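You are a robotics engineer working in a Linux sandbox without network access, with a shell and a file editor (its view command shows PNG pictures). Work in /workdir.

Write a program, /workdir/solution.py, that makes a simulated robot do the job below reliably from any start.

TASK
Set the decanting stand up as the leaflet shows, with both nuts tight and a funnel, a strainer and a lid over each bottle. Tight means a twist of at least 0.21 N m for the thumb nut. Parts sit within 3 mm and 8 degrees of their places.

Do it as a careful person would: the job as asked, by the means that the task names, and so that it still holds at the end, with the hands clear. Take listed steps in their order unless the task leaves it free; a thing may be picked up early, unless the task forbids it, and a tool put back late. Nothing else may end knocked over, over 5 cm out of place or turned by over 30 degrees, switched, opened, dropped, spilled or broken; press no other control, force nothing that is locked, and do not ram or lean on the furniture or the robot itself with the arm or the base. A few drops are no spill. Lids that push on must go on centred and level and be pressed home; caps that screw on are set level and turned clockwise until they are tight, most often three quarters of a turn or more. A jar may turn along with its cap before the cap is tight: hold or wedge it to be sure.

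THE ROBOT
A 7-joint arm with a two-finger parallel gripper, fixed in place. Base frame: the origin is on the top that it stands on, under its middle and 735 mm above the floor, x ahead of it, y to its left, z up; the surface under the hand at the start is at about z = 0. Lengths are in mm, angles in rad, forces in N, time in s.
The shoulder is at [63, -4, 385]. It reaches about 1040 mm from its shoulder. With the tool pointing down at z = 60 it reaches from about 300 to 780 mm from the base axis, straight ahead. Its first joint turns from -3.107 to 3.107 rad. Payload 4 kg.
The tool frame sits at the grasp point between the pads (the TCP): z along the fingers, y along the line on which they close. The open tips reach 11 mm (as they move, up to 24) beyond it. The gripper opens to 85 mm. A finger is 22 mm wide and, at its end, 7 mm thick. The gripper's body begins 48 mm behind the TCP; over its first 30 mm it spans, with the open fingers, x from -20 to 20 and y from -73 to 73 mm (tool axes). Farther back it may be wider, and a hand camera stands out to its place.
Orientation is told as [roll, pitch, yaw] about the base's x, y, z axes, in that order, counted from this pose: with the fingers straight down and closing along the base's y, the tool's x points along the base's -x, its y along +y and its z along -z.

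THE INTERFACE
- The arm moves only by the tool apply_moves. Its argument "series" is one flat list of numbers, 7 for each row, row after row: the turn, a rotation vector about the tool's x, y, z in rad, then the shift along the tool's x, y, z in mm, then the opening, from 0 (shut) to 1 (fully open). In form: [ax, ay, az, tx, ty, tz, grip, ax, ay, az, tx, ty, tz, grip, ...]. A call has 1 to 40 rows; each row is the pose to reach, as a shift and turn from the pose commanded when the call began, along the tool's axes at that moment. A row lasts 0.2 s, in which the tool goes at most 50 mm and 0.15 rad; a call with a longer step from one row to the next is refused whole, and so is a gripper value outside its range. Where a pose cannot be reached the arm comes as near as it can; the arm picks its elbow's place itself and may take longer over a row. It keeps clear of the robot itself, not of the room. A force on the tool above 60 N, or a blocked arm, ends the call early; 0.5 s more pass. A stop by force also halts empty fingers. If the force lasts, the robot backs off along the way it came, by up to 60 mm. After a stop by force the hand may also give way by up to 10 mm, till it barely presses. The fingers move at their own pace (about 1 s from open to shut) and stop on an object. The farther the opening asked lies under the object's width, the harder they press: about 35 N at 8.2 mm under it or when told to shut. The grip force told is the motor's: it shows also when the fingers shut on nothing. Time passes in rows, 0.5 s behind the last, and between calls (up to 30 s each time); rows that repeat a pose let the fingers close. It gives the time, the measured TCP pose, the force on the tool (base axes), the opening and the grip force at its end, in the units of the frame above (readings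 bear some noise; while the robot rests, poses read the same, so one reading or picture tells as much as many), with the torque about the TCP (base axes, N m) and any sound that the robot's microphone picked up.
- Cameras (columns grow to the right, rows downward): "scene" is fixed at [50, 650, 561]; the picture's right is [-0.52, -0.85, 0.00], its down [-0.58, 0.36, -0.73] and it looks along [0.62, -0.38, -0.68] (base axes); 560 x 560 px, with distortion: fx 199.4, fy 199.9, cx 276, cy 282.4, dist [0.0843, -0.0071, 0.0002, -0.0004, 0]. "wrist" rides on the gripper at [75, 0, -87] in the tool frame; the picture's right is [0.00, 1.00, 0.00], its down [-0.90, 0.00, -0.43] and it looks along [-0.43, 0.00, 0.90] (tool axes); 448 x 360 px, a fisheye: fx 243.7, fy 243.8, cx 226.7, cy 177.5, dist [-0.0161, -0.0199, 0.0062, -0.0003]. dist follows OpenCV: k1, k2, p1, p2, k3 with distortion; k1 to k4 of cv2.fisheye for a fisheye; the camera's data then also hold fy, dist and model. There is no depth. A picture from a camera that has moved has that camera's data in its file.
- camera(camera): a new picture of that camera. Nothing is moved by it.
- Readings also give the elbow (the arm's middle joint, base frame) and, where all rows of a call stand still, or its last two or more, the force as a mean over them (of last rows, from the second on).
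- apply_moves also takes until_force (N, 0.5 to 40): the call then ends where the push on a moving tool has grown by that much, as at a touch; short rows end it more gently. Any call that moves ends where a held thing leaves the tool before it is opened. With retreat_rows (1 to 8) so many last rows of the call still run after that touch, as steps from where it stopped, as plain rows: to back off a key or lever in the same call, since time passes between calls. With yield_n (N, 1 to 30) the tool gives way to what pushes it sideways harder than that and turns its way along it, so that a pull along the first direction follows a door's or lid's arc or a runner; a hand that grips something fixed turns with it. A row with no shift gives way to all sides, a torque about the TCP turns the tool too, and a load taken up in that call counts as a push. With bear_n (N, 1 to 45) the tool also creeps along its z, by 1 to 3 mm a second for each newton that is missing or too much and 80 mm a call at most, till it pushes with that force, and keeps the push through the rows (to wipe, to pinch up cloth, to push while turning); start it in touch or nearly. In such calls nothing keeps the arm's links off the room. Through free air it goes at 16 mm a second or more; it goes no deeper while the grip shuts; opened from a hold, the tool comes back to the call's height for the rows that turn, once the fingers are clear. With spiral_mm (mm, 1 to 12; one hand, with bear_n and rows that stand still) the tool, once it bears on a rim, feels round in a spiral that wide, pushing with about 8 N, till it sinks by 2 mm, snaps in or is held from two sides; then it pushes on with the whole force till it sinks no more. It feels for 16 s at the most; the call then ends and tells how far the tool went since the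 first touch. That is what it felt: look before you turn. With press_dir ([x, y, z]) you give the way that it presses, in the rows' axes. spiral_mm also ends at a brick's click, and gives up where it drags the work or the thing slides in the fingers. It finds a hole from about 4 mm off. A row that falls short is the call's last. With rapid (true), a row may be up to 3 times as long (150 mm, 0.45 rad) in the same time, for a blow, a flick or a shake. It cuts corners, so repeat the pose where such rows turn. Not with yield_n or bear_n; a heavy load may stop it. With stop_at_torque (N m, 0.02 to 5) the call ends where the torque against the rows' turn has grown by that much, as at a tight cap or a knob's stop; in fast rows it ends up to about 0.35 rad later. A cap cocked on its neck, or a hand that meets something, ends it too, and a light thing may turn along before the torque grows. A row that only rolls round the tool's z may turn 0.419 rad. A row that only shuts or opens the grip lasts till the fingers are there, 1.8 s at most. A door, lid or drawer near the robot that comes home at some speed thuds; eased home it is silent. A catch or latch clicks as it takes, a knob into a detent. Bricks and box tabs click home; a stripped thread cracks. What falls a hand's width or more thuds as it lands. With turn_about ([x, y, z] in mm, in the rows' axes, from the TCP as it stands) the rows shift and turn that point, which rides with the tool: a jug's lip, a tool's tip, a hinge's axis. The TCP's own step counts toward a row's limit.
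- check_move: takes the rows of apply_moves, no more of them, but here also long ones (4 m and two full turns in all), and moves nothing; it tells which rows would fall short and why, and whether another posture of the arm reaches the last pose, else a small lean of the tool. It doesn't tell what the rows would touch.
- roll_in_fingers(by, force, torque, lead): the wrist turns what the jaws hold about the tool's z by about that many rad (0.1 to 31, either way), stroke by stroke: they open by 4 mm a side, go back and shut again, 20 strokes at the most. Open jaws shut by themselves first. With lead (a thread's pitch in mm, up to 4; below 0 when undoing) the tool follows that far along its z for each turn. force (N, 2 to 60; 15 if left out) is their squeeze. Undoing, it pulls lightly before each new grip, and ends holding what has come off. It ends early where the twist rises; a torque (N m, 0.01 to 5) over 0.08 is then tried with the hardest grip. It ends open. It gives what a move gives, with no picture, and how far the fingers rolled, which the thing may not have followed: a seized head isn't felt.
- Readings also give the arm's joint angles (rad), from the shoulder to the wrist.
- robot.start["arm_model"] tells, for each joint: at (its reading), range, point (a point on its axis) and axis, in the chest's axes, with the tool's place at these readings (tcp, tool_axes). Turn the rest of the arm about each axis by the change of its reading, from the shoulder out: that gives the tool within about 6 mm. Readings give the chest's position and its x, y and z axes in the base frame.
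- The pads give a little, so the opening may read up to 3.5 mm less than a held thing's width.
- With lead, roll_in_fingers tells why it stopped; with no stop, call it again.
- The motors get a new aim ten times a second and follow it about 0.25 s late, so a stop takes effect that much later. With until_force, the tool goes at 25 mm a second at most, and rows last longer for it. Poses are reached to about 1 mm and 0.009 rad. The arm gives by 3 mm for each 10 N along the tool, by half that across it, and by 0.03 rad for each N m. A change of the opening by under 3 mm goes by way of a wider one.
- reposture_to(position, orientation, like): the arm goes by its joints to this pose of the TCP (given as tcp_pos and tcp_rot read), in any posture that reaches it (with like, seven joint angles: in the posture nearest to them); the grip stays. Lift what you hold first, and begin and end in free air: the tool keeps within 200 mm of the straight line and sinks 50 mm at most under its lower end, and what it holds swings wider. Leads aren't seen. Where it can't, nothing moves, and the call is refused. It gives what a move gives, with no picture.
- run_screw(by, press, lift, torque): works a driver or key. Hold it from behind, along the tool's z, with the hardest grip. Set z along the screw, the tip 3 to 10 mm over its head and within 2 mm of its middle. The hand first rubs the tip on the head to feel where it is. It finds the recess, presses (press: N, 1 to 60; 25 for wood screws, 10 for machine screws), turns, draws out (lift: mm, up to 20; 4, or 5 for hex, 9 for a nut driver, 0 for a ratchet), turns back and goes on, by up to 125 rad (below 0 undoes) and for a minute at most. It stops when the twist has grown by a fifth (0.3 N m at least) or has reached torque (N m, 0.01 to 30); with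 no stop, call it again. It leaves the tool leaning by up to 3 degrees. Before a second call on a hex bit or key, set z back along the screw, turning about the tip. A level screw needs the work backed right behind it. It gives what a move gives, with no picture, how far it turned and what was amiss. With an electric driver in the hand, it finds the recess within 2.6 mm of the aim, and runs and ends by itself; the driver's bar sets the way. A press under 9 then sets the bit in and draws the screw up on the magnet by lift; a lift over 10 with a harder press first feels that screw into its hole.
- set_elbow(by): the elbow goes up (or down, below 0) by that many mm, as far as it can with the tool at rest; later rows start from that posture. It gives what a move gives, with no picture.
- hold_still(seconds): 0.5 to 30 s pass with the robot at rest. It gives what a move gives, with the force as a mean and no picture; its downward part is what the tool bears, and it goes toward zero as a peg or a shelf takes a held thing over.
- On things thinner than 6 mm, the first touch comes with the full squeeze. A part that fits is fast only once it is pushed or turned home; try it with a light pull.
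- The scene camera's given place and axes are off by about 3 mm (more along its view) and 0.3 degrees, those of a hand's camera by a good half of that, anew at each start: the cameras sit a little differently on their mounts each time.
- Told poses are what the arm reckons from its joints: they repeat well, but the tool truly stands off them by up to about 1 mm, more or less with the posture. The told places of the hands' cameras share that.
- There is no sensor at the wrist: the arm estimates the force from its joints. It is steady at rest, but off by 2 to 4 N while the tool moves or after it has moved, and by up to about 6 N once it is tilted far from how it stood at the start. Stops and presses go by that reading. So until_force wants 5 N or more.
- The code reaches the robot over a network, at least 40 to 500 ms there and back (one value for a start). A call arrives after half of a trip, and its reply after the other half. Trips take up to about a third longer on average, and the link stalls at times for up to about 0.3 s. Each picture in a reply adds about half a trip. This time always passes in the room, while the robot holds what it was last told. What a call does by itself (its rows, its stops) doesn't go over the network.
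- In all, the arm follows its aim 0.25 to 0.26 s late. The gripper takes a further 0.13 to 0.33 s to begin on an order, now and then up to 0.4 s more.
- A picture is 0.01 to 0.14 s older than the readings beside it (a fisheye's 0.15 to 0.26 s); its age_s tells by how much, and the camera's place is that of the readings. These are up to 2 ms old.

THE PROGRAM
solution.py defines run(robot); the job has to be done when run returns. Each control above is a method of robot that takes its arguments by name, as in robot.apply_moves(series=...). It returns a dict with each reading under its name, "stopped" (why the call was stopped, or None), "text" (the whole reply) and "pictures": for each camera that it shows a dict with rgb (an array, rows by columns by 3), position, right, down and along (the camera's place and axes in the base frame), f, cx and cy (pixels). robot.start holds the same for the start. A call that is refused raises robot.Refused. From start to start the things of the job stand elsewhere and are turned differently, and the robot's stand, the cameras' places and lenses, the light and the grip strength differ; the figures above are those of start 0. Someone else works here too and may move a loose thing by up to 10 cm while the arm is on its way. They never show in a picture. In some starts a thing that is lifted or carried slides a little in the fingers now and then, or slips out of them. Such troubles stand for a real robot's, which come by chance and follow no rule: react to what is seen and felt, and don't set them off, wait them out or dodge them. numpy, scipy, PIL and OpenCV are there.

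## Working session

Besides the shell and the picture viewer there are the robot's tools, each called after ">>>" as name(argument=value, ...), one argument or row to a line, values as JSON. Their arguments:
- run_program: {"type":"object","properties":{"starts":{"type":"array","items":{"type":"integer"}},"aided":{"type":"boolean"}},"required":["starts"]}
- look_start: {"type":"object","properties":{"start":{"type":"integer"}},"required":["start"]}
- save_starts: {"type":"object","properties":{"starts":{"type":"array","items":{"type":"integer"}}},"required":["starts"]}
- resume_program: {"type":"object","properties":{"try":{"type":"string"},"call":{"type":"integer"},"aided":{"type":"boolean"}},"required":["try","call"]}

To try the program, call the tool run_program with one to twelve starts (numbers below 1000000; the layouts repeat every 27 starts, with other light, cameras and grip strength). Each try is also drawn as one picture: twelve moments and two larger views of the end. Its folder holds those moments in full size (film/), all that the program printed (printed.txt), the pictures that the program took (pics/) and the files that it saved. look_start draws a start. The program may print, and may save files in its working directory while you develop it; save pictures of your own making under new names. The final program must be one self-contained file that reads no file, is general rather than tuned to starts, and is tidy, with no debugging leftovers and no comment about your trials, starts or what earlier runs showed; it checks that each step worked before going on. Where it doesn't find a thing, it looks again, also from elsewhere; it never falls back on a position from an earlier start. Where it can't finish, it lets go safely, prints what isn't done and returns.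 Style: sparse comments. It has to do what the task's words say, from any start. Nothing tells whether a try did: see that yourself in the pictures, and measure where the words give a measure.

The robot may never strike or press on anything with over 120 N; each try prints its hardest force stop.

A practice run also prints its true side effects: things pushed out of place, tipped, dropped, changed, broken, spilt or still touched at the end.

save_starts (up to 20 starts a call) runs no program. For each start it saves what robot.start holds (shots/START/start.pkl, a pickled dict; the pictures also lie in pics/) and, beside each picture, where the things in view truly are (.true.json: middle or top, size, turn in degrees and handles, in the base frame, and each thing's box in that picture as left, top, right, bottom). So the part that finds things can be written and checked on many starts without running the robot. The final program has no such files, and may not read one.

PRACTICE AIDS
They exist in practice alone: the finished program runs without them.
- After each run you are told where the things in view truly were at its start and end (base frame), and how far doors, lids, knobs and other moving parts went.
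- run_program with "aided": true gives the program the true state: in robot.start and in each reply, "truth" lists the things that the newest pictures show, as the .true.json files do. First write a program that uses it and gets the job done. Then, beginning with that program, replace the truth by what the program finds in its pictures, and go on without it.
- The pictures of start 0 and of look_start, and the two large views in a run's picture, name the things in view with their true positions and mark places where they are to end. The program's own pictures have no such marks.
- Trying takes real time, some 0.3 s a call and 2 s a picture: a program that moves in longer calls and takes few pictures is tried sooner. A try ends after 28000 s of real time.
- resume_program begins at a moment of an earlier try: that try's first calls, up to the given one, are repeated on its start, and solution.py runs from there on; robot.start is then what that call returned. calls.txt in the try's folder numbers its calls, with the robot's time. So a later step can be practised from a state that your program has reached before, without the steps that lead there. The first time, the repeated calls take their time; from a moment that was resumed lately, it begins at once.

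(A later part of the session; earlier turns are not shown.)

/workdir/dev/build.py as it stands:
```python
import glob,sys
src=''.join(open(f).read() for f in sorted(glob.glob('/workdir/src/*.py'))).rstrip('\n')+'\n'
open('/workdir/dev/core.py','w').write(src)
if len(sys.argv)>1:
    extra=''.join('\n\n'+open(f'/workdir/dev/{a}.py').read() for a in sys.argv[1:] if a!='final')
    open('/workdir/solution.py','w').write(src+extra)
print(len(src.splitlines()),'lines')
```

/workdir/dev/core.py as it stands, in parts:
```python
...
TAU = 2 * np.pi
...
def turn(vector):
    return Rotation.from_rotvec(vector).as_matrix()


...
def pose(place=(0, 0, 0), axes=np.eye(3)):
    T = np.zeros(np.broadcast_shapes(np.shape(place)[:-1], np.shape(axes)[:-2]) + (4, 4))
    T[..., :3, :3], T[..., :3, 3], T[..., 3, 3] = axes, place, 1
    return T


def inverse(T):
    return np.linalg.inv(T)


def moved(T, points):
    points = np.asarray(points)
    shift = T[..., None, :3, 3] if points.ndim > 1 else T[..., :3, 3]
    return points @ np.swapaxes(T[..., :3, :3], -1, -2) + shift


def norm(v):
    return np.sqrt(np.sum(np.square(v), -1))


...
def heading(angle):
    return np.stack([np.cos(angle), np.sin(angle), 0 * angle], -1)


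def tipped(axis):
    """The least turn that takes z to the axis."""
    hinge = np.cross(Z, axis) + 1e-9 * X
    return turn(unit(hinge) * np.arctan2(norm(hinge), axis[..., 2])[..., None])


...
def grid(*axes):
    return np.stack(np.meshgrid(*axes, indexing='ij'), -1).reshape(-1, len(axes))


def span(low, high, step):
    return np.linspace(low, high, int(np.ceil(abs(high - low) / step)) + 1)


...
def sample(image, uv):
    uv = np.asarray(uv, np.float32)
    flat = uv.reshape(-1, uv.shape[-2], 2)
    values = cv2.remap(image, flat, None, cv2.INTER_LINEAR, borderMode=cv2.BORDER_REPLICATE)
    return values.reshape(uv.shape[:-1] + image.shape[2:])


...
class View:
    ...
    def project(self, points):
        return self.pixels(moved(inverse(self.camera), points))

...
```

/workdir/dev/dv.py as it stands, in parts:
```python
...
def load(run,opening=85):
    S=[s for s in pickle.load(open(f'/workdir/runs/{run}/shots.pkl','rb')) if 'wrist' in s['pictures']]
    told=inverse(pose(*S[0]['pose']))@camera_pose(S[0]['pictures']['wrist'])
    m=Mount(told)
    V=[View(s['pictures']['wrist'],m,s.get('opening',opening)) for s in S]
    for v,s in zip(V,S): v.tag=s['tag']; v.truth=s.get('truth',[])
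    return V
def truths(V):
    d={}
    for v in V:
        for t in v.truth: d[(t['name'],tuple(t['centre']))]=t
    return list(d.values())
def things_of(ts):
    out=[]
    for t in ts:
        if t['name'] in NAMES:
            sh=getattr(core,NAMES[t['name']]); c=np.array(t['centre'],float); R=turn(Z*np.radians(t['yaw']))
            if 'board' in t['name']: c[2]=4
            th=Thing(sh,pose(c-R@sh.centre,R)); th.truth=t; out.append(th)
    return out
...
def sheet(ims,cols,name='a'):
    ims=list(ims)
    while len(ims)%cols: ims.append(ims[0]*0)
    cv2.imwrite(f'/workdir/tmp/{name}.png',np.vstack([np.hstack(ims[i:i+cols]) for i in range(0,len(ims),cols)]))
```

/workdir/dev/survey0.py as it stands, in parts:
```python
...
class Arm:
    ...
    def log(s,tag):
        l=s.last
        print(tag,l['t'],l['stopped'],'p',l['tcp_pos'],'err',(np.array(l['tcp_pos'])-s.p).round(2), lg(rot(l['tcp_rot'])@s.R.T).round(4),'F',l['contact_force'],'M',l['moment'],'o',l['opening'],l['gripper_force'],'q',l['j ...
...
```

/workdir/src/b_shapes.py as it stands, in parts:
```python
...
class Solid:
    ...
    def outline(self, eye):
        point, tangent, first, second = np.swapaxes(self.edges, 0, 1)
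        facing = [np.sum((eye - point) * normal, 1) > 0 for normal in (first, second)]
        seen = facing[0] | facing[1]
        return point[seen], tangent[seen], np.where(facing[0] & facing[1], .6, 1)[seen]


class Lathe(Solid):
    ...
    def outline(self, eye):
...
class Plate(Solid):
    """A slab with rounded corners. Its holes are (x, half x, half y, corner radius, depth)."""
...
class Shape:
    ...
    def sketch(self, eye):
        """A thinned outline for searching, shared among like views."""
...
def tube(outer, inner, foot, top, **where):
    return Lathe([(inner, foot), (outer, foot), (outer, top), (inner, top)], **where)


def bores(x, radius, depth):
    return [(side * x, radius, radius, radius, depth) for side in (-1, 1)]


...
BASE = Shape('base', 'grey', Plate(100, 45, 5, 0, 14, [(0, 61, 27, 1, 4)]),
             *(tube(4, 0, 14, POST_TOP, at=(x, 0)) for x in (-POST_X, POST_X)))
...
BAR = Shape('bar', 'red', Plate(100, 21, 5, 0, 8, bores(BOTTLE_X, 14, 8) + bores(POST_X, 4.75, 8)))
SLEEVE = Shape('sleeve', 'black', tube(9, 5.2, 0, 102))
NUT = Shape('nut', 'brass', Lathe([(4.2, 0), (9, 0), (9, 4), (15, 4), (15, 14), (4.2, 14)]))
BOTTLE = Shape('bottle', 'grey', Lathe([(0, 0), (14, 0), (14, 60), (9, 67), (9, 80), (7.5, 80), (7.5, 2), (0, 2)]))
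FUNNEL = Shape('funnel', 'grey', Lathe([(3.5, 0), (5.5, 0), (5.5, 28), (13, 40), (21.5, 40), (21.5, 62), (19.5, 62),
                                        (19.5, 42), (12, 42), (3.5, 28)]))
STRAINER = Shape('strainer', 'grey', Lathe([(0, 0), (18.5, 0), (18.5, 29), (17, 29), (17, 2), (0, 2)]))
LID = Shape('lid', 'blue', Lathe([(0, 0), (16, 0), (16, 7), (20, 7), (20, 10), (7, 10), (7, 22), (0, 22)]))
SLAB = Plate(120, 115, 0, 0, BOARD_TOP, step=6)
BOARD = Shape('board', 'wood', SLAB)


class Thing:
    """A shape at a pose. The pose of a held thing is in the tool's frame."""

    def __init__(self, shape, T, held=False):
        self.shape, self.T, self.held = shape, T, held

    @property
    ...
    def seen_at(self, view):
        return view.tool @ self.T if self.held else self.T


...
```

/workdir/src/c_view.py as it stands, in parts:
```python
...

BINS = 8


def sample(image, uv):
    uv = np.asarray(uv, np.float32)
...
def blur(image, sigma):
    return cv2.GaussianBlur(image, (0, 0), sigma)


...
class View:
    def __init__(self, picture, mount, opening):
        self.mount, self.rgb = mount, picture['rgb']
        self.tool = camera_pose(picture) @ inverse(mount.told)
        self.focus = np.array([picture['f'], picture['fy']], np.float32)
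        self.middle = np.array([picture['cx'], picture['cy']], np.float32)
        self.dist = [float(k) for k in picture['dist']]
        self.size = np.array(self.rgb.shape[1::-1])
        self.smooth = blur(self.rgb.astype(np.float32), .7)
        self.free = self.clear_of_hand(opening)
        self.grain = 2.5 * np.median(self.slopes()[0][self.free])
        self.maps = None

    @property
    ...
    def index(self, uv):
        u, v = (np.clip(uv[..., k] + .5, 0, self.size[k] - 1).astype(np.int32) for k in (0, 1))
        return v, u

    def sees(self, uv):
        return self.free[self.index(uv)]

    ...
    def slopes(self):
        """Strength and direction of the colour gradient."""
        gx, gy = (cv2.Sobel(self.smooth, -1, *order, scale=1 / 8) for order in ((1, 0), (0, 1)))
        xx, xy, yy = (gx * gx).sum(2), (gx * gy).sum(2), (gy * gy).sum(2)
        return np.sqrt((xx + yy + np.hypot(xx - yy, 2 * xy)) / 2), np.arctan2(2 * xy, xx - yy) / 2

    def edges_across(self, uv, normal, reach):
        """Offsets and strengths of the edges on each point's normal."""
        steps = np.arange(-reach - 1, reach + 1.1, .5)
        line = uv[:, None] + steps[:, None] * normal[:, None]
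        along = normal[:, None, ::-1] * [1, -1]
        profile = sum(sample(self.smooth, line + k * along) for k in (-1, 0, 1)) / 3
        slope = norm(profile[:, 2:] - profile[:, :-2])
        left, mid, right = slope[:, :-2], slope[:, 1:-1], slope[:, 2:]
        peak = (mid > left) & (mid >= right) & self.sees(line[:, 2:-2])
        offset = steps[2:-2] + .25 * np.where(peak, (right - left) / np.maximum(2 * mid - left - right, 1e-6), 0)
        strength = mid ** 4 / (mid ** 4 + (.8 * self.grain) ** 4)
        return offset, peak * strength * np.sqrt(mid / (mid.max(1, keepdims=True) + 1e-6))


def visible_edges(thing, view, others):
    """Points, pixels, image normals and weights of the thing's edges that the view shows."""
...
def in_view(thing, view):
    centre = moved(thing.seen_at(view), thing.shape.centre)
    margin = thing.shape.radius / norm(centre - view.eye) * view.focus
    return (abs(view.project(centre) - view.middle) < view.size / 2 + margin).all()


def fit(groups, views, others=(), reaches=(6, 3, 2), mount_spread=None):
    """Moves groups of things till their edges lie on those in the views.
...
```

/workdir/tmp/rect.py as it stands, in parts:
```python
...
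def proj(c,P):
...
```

View /workdir/tmp/a.png

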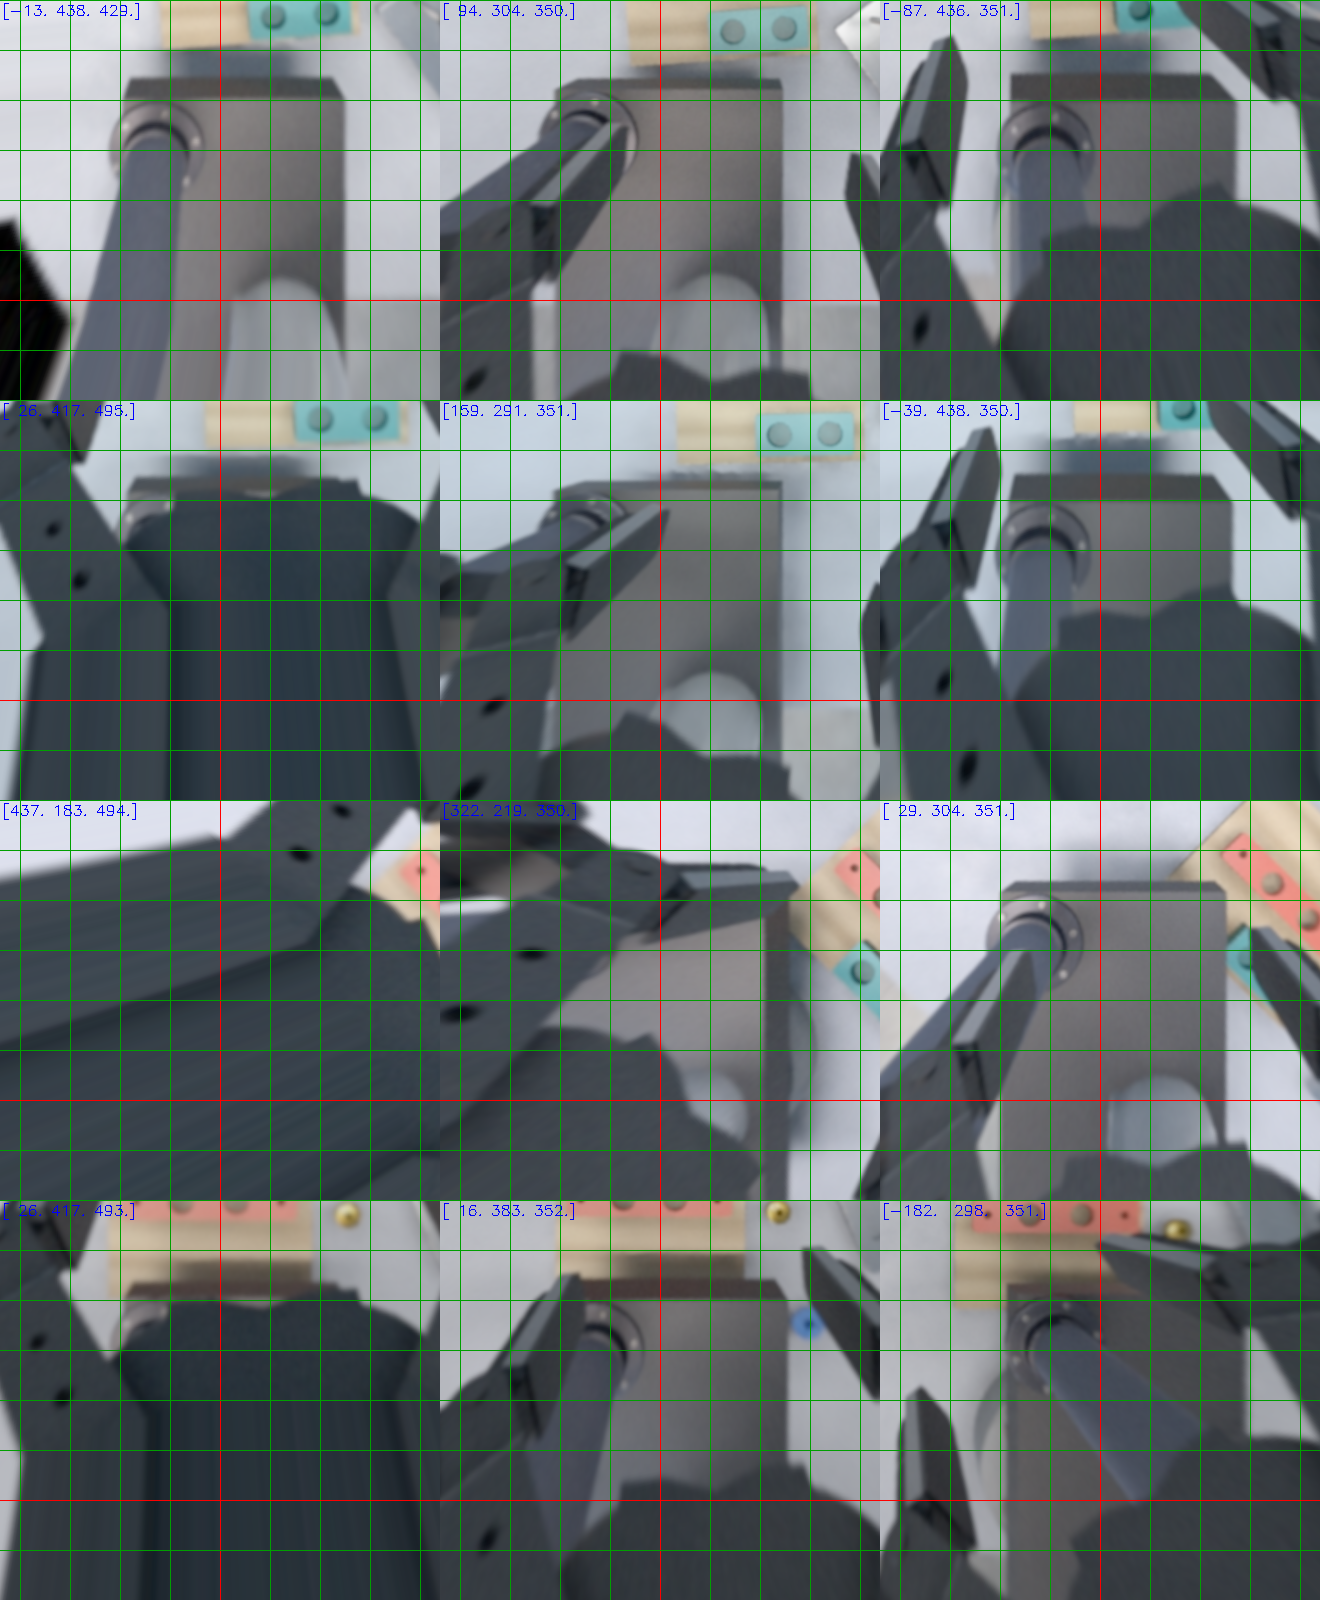

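View /workdir/tmp/b.png

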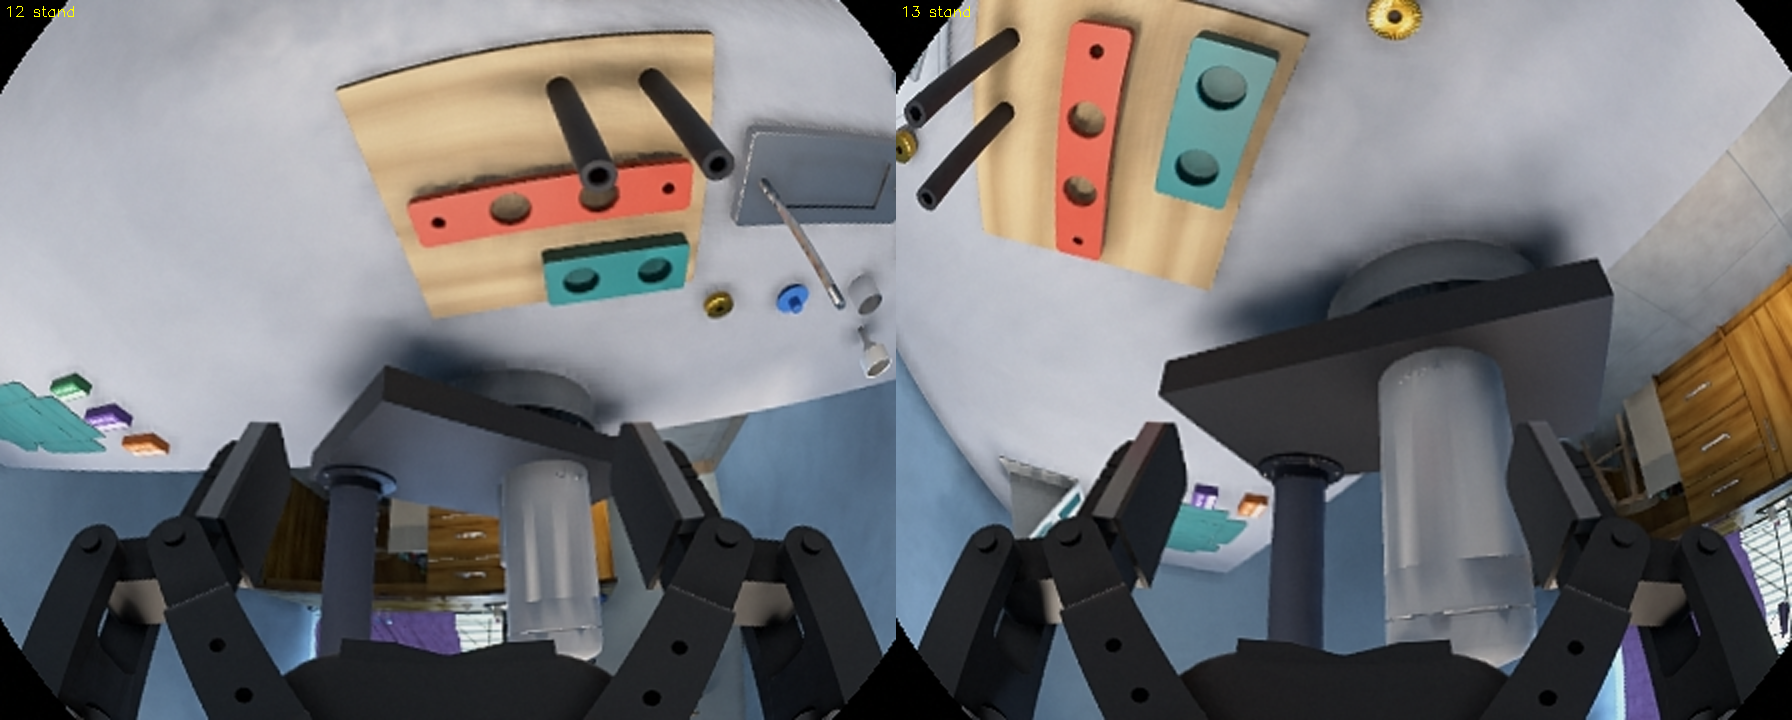

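```bash
cd /workdir && cat > tmp/t7.py <<'E'
import pickle,cv2,numpy as np,sys
sys.path.insert(0,'tmp')
from rect import proj
ims=[]
for s in (0,3,6,24,25,9):
    c=pickle.load(open(f'shots/{s}/start.pkl','rb'))['pictures']['scene']
    im=c['rgb'][...,::-1].copy()
    for z in range(100,1101,100):
        uv,ok=proj(c,np.array([[-60,170,z*1.]]))
        if ok[0]: cv2.circle(im,tuple(int(a) for a in uv[0]),2,(0,255,0),-1)
    cv2.putText(im,f"{s} {c['position']}",(4,16),0,.5,(0,255,255),1)
    ims.append(im)
cv2.imwrite('tmp/a.png',np.vstack([np.hstack(ims[:3]),np.hstack(ims[3:])]))
E
python3 tmp/t7.py; python3 -c "
import pickle
for s in (0,3,6,24,25,9,27,54):
    d=pickle.load(open(f'/workdir/shots/{s}/start.pkl','rb')); print(s,d['tcp_pos'],d['tcp_rot'],d['chest position'],d['joint angles'])
print(d['arm_model']); print(d.keys())"
```

```text
0 [373.3, 293.7, 325.4] [0.002, 0.0, 0.0] [-0.1, -0.0, 384.7] [0.625, 0.372, -0.171, 1.677, 0.068, 1.096, 2.325]
3 [486.1, -245.5, 353.0] [-0.002, 0.0, 0.0] [-0.1, 0.1, 384.7] [-0.288, 0.485, 0.377, 1.419, -0.18, 1.272, -2.463]
6 [184.7, 511.3, 292.0] [0.0, 0.0, 0.0] [-0.0, 0.0, 384.8] [1.349, 0.606, 0.031, 1.389, -0.021, 1.147, 1.827]
24 [62.9, 437.6, 341.1] [0.0, 0.0, -0.002] [0.1, 0.1, 384.9] [1.484, 0.37, -0.108, 1.62, 0.042, 1.154, 1.539]
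25 [446.3, 224.9, 299.0] [0.0, 0.0, -0.002] [0.1, -0.1, 384.8] [0.222, 0.475, -0.443, 1.656, 0.227, 1.063, 2.407]
9 [369.9, 397.8, 290.5] [0.0, 0.0, 0.0] [-0.1, -0.2, 384.8] [0.791, 0.572, -0.188, 1.471, 0.113, 1.11, 2.142]
27 [502.5, 207.3, 332.4] [0.0, 0.0, 0.0] [-0.1, 0.1, 384.8] [0.045, 0.571, -0.648, 1.445, 0.351, 1.243, 2.412]
54 [527.6, 229.3, 285.5] [0.0, 0.0, 0.0] [0.1, -0.2, 384.8] [0.127, 0.675, -0.576, 1.405, 0.379, 1.171, 2.391]
{'at': [0.12741, 0.67562, -0.57509, 1.40586, 0.37839, 1.17059, 2.39162], 'range': [[-3.05433, 3.05433], [-2.19911, 2.19911], [-3.05433, 3.05433], [0.03491, 2.53073], [-3.05433, 3.05433], [-2.04204, 2.04204], [-3.05433, 3.05433]], 'point': [[60.0, 0.0, -128.3], [60.7, -5.3, 0.0], [192.0, 5.1, 164.2], [319.1, 26.8, 330.5], [456.3, 162.5, 251.5], [527.6, 229.1, 210.2], [527.5, 229.2, 42.8]], 'axis': [[0.0, 0.0, 1.0], [-0.1271, 0.9919, 0.0], [-0.6203, -0.0795, -0.7803], [-0.5277, 0.7783, 0.3402], [-0.6743, -0.6274, 0.3895], [-0.6812, 0.7321, 0.0], [-0.0001, -0.0001, 1.0]], 'slides': [False, False, False, False, False, False, False], 'tcp': [527.5, 229.2, -99.3], 'tool_axes': [[-1.0, 0.0007, -0.0001], [0.0007, 1.0, 0.0001], [0.0001, 0.0001, -1.0]]}
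dict_keys(['stopped', 'text', 't', 'tcp_pos', 'tcp_rot', 'contact_force', 'moment', 'opening', 'gripper_force', 'joint angles', 'elbow', 'chest position', 'chest axes', 'pictures', 'arm_model'])
```

View /workdir/tmp/a.png

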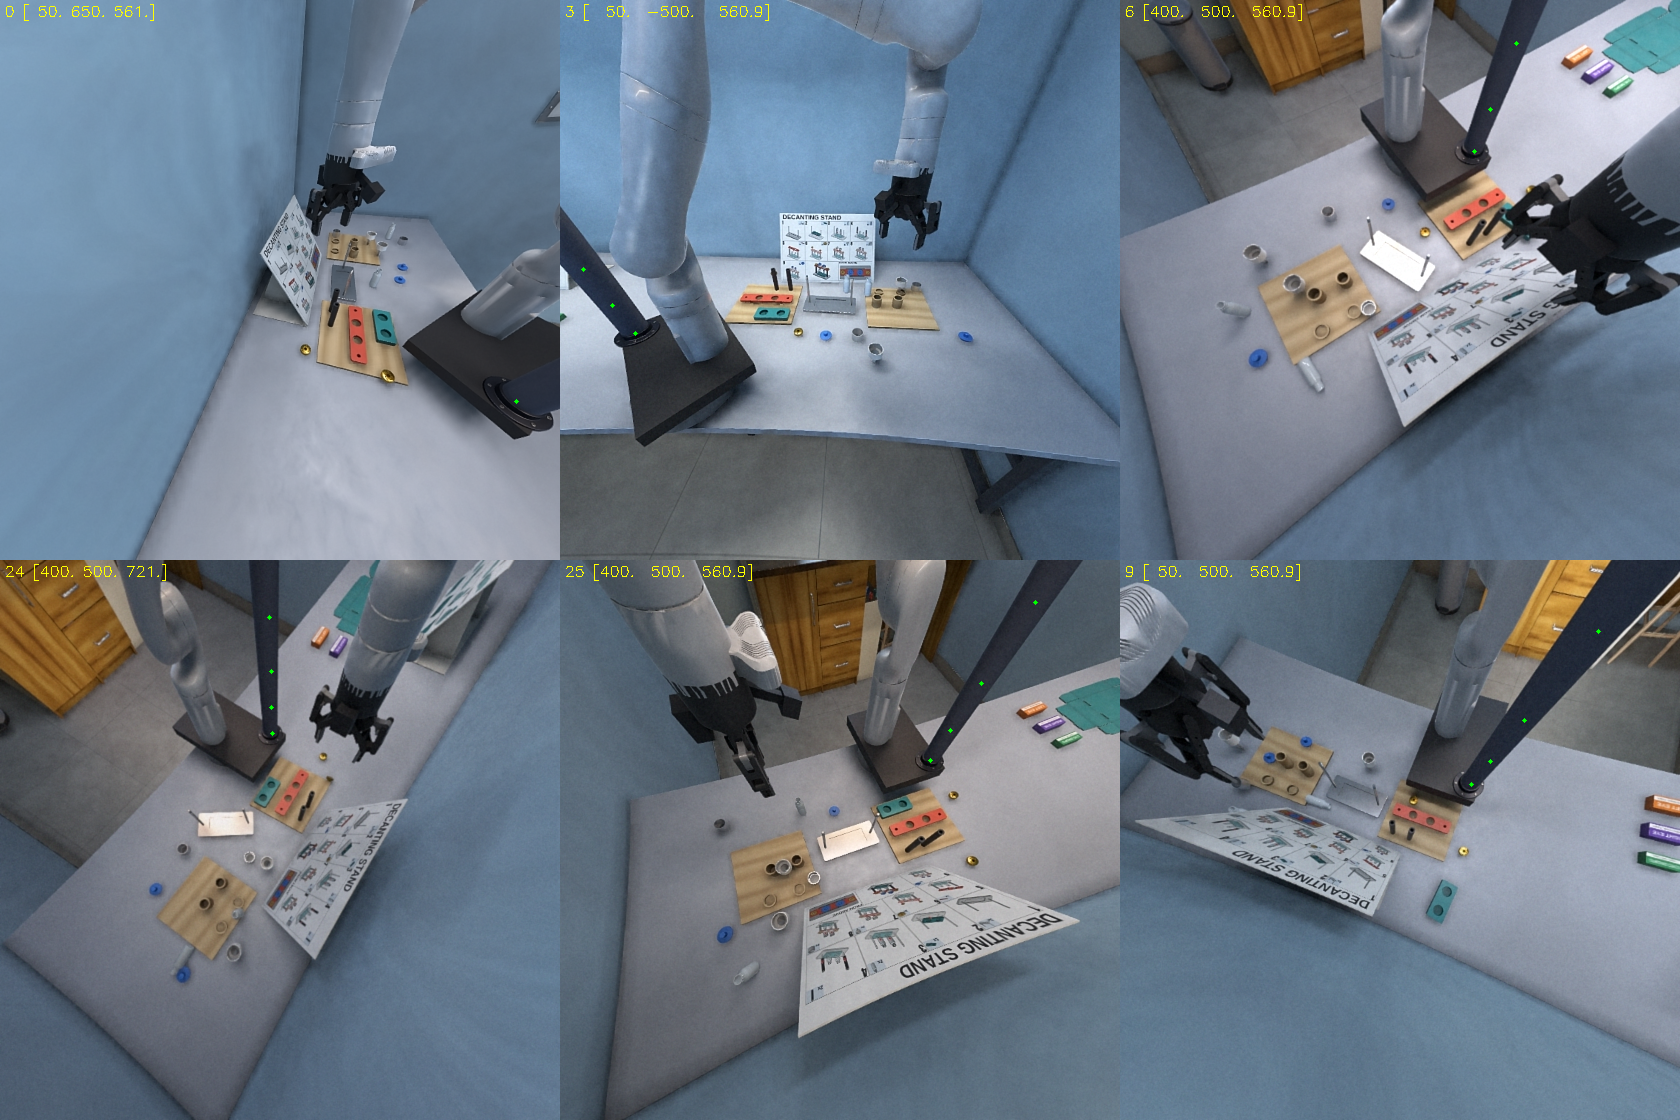

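```bash
cd /workdir && cat > tmp/t8.py <<'E'
import sys,glob; sys.path.insert(0,'/workdir/dev')
from dv import *
V=load('004_start4'); M,Ts=pickle.load(open('tmp/cal4.pkl','rb')); D=inverse(V[0].mount.told)@M; V[0].mount.T=M
W=load('008_start4'); W[0].mount.T=W[0].mount.T@D
U=load('006_start4'); U[0].mount.T=U[0].mount.T@D
def pl(v,o):
    xs=np.arange(-130,130,.5); P=np.array(o,float)+xs[None,:,None]*X-xs[:,None,None]*Y; im=sample(v.smooth,v.project(P)).astype('u1')[...,::-1].copy(); ov=im.copy()
    for x in range(-120,121,20):
        c=(0,0,255) if x==0 else (0,255,0); cv2.line(ov,((x+130)*2,0),((x+130)*2,999),c); cv2.line(ov,(0,(x+130)*2),(999,(x+130)*2),c)
    return cv2.addWeighted(im,.7,ov,.3,0)
sheet([pl(V[9],(545,330,49)),pl(V[14],(545,330,49)),pl(W[3],(545,330,14)),pl(U[5],(545,330,14)),pl(W[18],(35,330,17)),pl(U[25],(35,330,24))],3)
E
python3 tmp/t8.py
```

```text
(no output)
```

View /workdir/tmp/a.png

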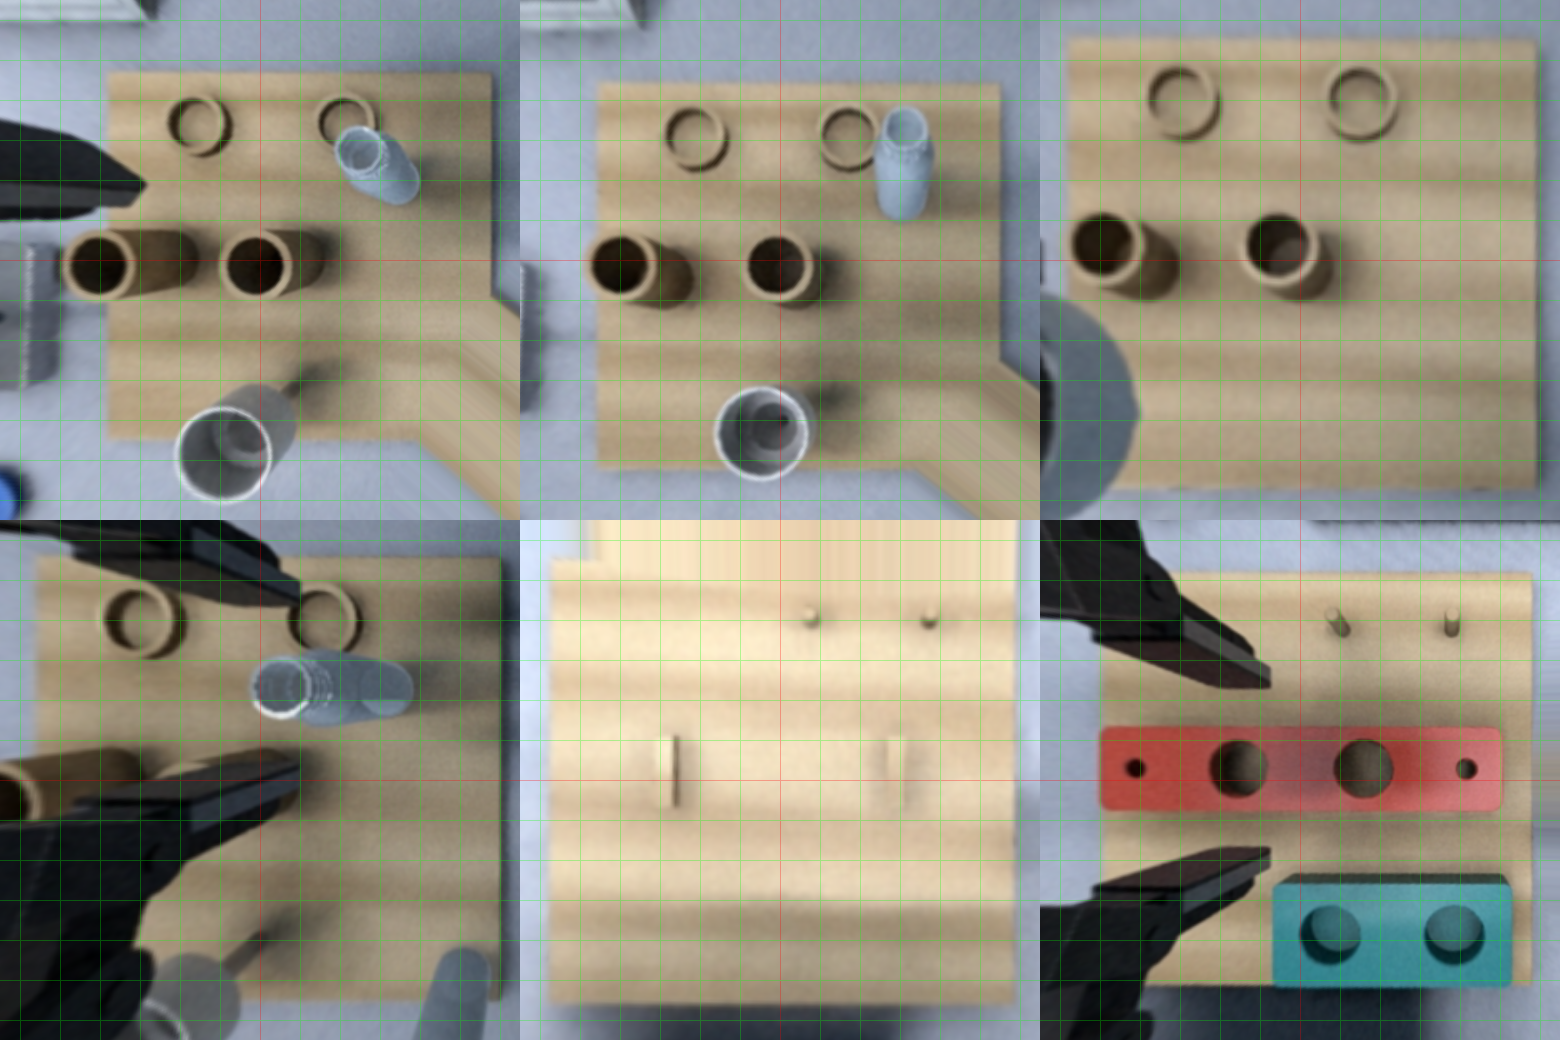

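```bash
cd /workdir && python3 - <<'E'
s=open('src/b_shapes.py').read()
s=s.replace("""BOARD = Shape('board', 'wood', SLAB)
""","""BOARD = Shape('board', 'wood', SLAB)
PEG_BOARD = Shape('board', 'wood', SLAB, *(tube(3.5, 0, 8, 24, at=(x, 82)) for x in (15, 75)),
                  *(Plate(4, 18, 0, 8, 17, at=(x, 5)) for x in (-57, 57)))
TUBE_BOARD = Shape('board', 'wood', SLAB, *(tube(17.5, 14, 8, 49, at=(x, -3)) for x in (-80, 0)),
                   *(tube(19, 15.5, 8, 15, at=(x, 80)) for x in (-60, 30)))
PRINT = Shape('picture', 'red', Plate(69, 31, 4, -1, 0, bores(21, 13.5, .1) + bores(56, 10, .1)))
LEAFLET = Shape('leaflet', 'grey', *PRINT.solids, Plate(210, 152, 0, -3, -1, at=(-125, 105), step=6))
LEAFLET_SLOPE = np.radians(60)
""")
open('src/b_shapes.py','w').write(s)
s=open('src/c_view.py').read()
s=s.replace("""        self.maps = None
""","""        self.colours = self.sort_colours()
""")
s=s.replace("""    def edges_across(""","""    def sort_colours(self):
        light = np.log(self.smooth + 6)
        tint = light[..., [0, 2, 1]] - light[..., 1:2] * [1, 1, 0]
        table = self.free & (norm(tint[..., :2] - [-.03, .07]) < .17) & (self.smooth[..., 1] > 70)
        red, blue, bright = np.moveaxis(tint - (np.median(tint[table], 0) if table.any() else [0, 0, 5]), 2, 0)
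        hue, vivid = np.degrees(np.arctan2(blue, red)), np.hypot(red, blue)
        tests = {'red': (abs(hue + 15) < 20) & (vivid > .25), 'teal': (abs(hue) > 160) & (vivid > .17),
                 'blue': (abs(hue - 135) < 22) & (vivid > .27), 'brass': (abs(hue + 80) < 14) & (vivid > .45),
                 'wood': (abs(hue + 60) < 20) & (vivid > .17), 'black': (bright < -.7) & (vivid < .25),
                 'grey': vivid < .17}
        return {name: (test & self.free).astype(np.uint8) for name, test in tests.items()}

    def edges_across(""")
s=s.replace("BINS = 8\n\n\n","")
open('src/c_view.py','w').write(s)
E
cat > src/d_search.py <<'E'

# ---------------------------------------------------------------- finding things

BINS = 8


class Clues:
    """The edges and colours of a view that the known things do not explain."""

    def __init__(self, view, known):
        self.view = view
        covered, traced = np.zeros((2, *view.free.shape), np.uint8)
        for thing in (thing for thing in known if in_view(thing, view)):
            T = thing.seen_at(view)
            for solid in thing.shape.solids:
                if solid is SLAB:
                    points, tangents, _ = solid.outline(moved(inverse(T), view.eye))
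                    points = np.vstack([points + k * tangents for k in range(-3, 3)])
                    traced[view.index(view.project(moved(T, points)))] = 1
                else:
                    traced[view.index(view.project(moved(T, solid.edges[:, 0])))] = 1
                    covered[view.index(view.project(moved(T, solid.skin)))] = 1
        covered = cv2.morphologyEx(covered, cv2.MORPH_CLOSE, np.ones((9, 9)))
        self.open = view.free & (cv2.dilate(covered | traced, np.ones((3, 3))) == 0)
        strength, angle = view.slopes()
        uv = np.dstack(np.indices(angle.shape)[::-1]).astype(np.float32)
        across = np.dstack([np.cos(angle), np.sin(angle)])
        crest = (strength >= sample(strength, uv + across)) & (strength >= sample(strength, uv - across))
        sharp = np.maximum(strength - .35 * (sample(strength, uv + 3 * across) + sample(strength, uv - 3 * across)), 0)
        edge = (crest & self.open) * sharp ** 4 / (sharp ** 4 + (.75 * view.grain) ** 4)
        self.busy = np.minimum(blur(edge, 6) * 14, 1)
        maps = [np.minimum(4 * blur(edge * np.cos(angle - k * np.pi / BINS) ** 12, 1.5), 1) for k in range(BINS)]
        self.maps = np.where(self.open, 100 * (maps - blur(np.mean(maps, 0), 4)), 12).astype(np.int8)
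        self.tints = {}

    def tint(self, colour):
        if colour not in self.tints:
            self.tints[colour] = (255 * blur((self.view.colours[colour] & self.open).astype(np.float32), 2)).astype(np.uint8)
        return self.tints[colour]


def likely_spots(shape, clues, places, count):
    """The places (a grid of x, y) where the views hint most at the shape."""
    points = np.c_[places, np.full(len(places), 0.)]
    hints = []
    for height in {PRINT: (41,), SLEEVE: (10, 60), FUNNEL: (20, 55), BOTTLE: (16, 55)}.get(shape, (16,)):
        total, weight = 0, 2e-6
        for clue in clues:
            at = clue.view.index(clue.view.project(points + height * Z))
            share = clue.open[at] / norm(points - clue.view.eye) ** 2
            hint = clue.tint(shape.colour)[at] / 255
            total += share * (clue.busy[at] * (.5 + hint / 2) if shape.colour == 'grey' else hint)
            weight += share
        hints.append(total / weight)
    hint = np.max(hints, 0)
    size = min(shape.radius, 60) if shape.colour != 'grey' or shape is BASE else 20
    spots = []
    while len(spots) < count and hint.max() > .12:
        near = norm(places - places[hint.argmax()]) < size * 1.1
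        spots.append(np.average(places[near], 0, hint[near] ** 3 + 1e-9))
        hint[near] = 0
    return spots


def stances(shape):
    """The ways the shape may rest."""
    if shape is PRINT:
        return turn(np.outer(np.arange(0, TAU, .1), Z)) @ turn(X * LEAFLET_SLOPE)
    if not shape.round:
        return turn(np.outer(np.arange(0, np.pi / 2 if shape is BOARD else np.pi, .07), Z))
    tilts = {BOTTLE: (72, 90), FUNNEL: (60, 76, 180), SLEEVE: (90,), STRAINER: (20, 90, 180),
             NUT: (20, 42, 90, 180), LID: (18, 35, 140, 180)}[shape]
    axes = [Z]
    for tilt in np.radians(tilts):
        ways = heading(span(0, TAU, 8 / (shape.radius * np.sin(tilt) + .01))[1:])
        axes.extend(ways * np.sin(tilt) + Z * np.cos(tilt))
    return tipped(np.array(axes))


def best_clues(clues, point, radius, count):
    ring = point + heading(np.arange(8) * TAU / 8) * radius
    merit = [clue.view.sees(clue.view.project(ring)).mean() ** 2 * (1 + 3 * clue.open[clue.view.index(
        clue.view.project(ring))].mean()) / (norm(point - clue.view.eye) + 100) for clue in clues]
    return [clues[k] for k in np.argsort(merit)[::-1][:count] if merit[k] > .25 * max(merit)]


def match(shape, clues, spot, floor, axes, reach, step):
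    """For each stance, the best pose near the spot and its score."""
    rise = floor - (axes[:, 2] @ (shape.skin[::5] - shape.centre).T).min(1) + {PRINT: 14, BAR: 5}.get(shape, 0)
    poses = pose(np.c_[np.tile(spot, (len(axes), 1)), rise] - axes @ shape.centre, axes)
    shifts = grid(*[span(-reach, reach, step)] * 2).astype(np.float32)
    scores = np.zeros((len(axes), len(shifts)))
    for clue in clues:
        view = clue.view
        sketches = [shape.sketch(eye) for eye in moved(inverse(poses), view.eye)]
        points, tangents, weights = (np.array(column) for column in zip(*sketches))
        points = moved(poses, points)
        uv = view.project(points)
        along = view.project(points + tangents @ np.swapaxes(axes, 1, 2)) - uv
        bins = np.round(np.arctan2(-along[..., 0], along[..., 1]) / np.pi * BINS).astype(int) % BINS
        rates = np.stack([view.project(points + e) - uv for e in (X, Y)], -2).astype(np.float32)
        v, u = view.index(uv.astype(np.float32)[:, :, None] + shifts @ rates)
        scores += (weights[:, None] @ clue.maps[bins[..., None], v, u])[:, 0] / weights.sum(1)[:, None]
    poses[:, :2, 3] += shifts[scores.argmax(1)]
    return poses, scores.max(1) / len(clues) / 100


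def support(thing, views, others):
    """The share of the thing's outline that the views bear out, and the number of points tried."""
    found = tried = 0
    for view in (view for view in views if in_view(thing, view)):
        _, uv, normal, weights = visible_edges(thing, view, others)
        if len(uv):
            offsets, strengths = view.edges_across(uv, normal, 2)
            found += weights @ (strengths * np.exp(-.5 * offsets ** 2)).max(1)
            tried += weights.sum()
    return found / (tried + 10), tried


def colour_share(thing, views):
    shares = []
    for view in views:
        uv = view.project(moved(thing.seen_at(view), thing.shape.skin[::5]))
        shares.extend(view.colours[thing.shape.colour][view.index(uv)][view.sees(uv)])
    return np.sum(shares) / (len(shares) + 1)


def play(shape, shift, lean):
    """A spread for fit; a part that is not round is taken to lie about level."""
    if shape.round:
        return shift, shift, shift / 2, lean, lean, lean
    return shift, shift, shift / 2, lean / 8, lean / 8, lean


def search(shape, clues, spots, known, floor_at):
    """The best fit of the shape at each promising spot, as (merit, thing)."""
    axes, rough = stances(shape), []
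    reach, step = (15, 3) if shape.round else (36, 4.5)
    for spot in spots:
        floor = floor_at(spot)
        chosen = best_clues(clues, np.array([*spot, 25]), min(shape.radius, 100), 4)
        if chosen:
            poses, scores = match(shape, chosen, spot, floor, axes, reach, step)
            order = [k for k in np.argsort(-scores)[:3] if scores[k] > .85 * scores.max()]
            if shape.round and 0 not in order and scores[0] > .7 * scores.max():
                order.append(0)
            rough.append((scores.max(), poses[order], [clue.view for clue in chosen]))
    results = []
    for score, poses, views in sorted(rough, key=lambda r: -r[0])[:5]:
        if score > max(.13, .5 * max(r[0] for r in rough)):
            fits = []
            for thing in (Thing(shape, T) for T in poses):
                fit([([thing], play(shape, 4, .15))], views, known, (5, 3, 2))
                merit = support(thing, views, known)[0] * min(1, colour_share(thing, views) / .3)
                fits.append((merit, thing))
            results.append(max(fits, key=lambda f: f[0]))
            results[-1][1].rough = score
    return results

E
python3 dev/build.py; cat > tmp/t9.py <<'E'
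import sys,glob; sys.path.insert(0,'/workdir/dev')
from dv import *
V=load(sys.argv[1]); ts=truths(V); T=things_of(ts)
t0=time.time(); C=[Clues(v,[]) for v in V]; print('clues',time.time()-t0)
cols={'red':(0,0,255),'teal':(160,160,0),'blue':(255,0,0),'wood':(60,120,180),'brass':(0,255,255),'black':(60,60,60),'grey':(170,170,170)}
ims=[]
for i in (0,4,7,12):
    v=V[i]; im=v.rgb*0
    for k in ('grey','black','wood','red','teal','blue','brass'): im[v.colours[k]>0]=cols[k]
    ims+=[v.rgb[...,::-1],im,np.dstack([np.clip(C[i].maps.max(0).astype(int)*2.5,0,255).astype('u1')]*3),np.dstack([(C[i].busy*255).astype('u1')]*3)]
sheet(ims,4)
E
python3 tmp/t9.py 010_start21
```

```text
612 lines
clues 1.33074951171875
```

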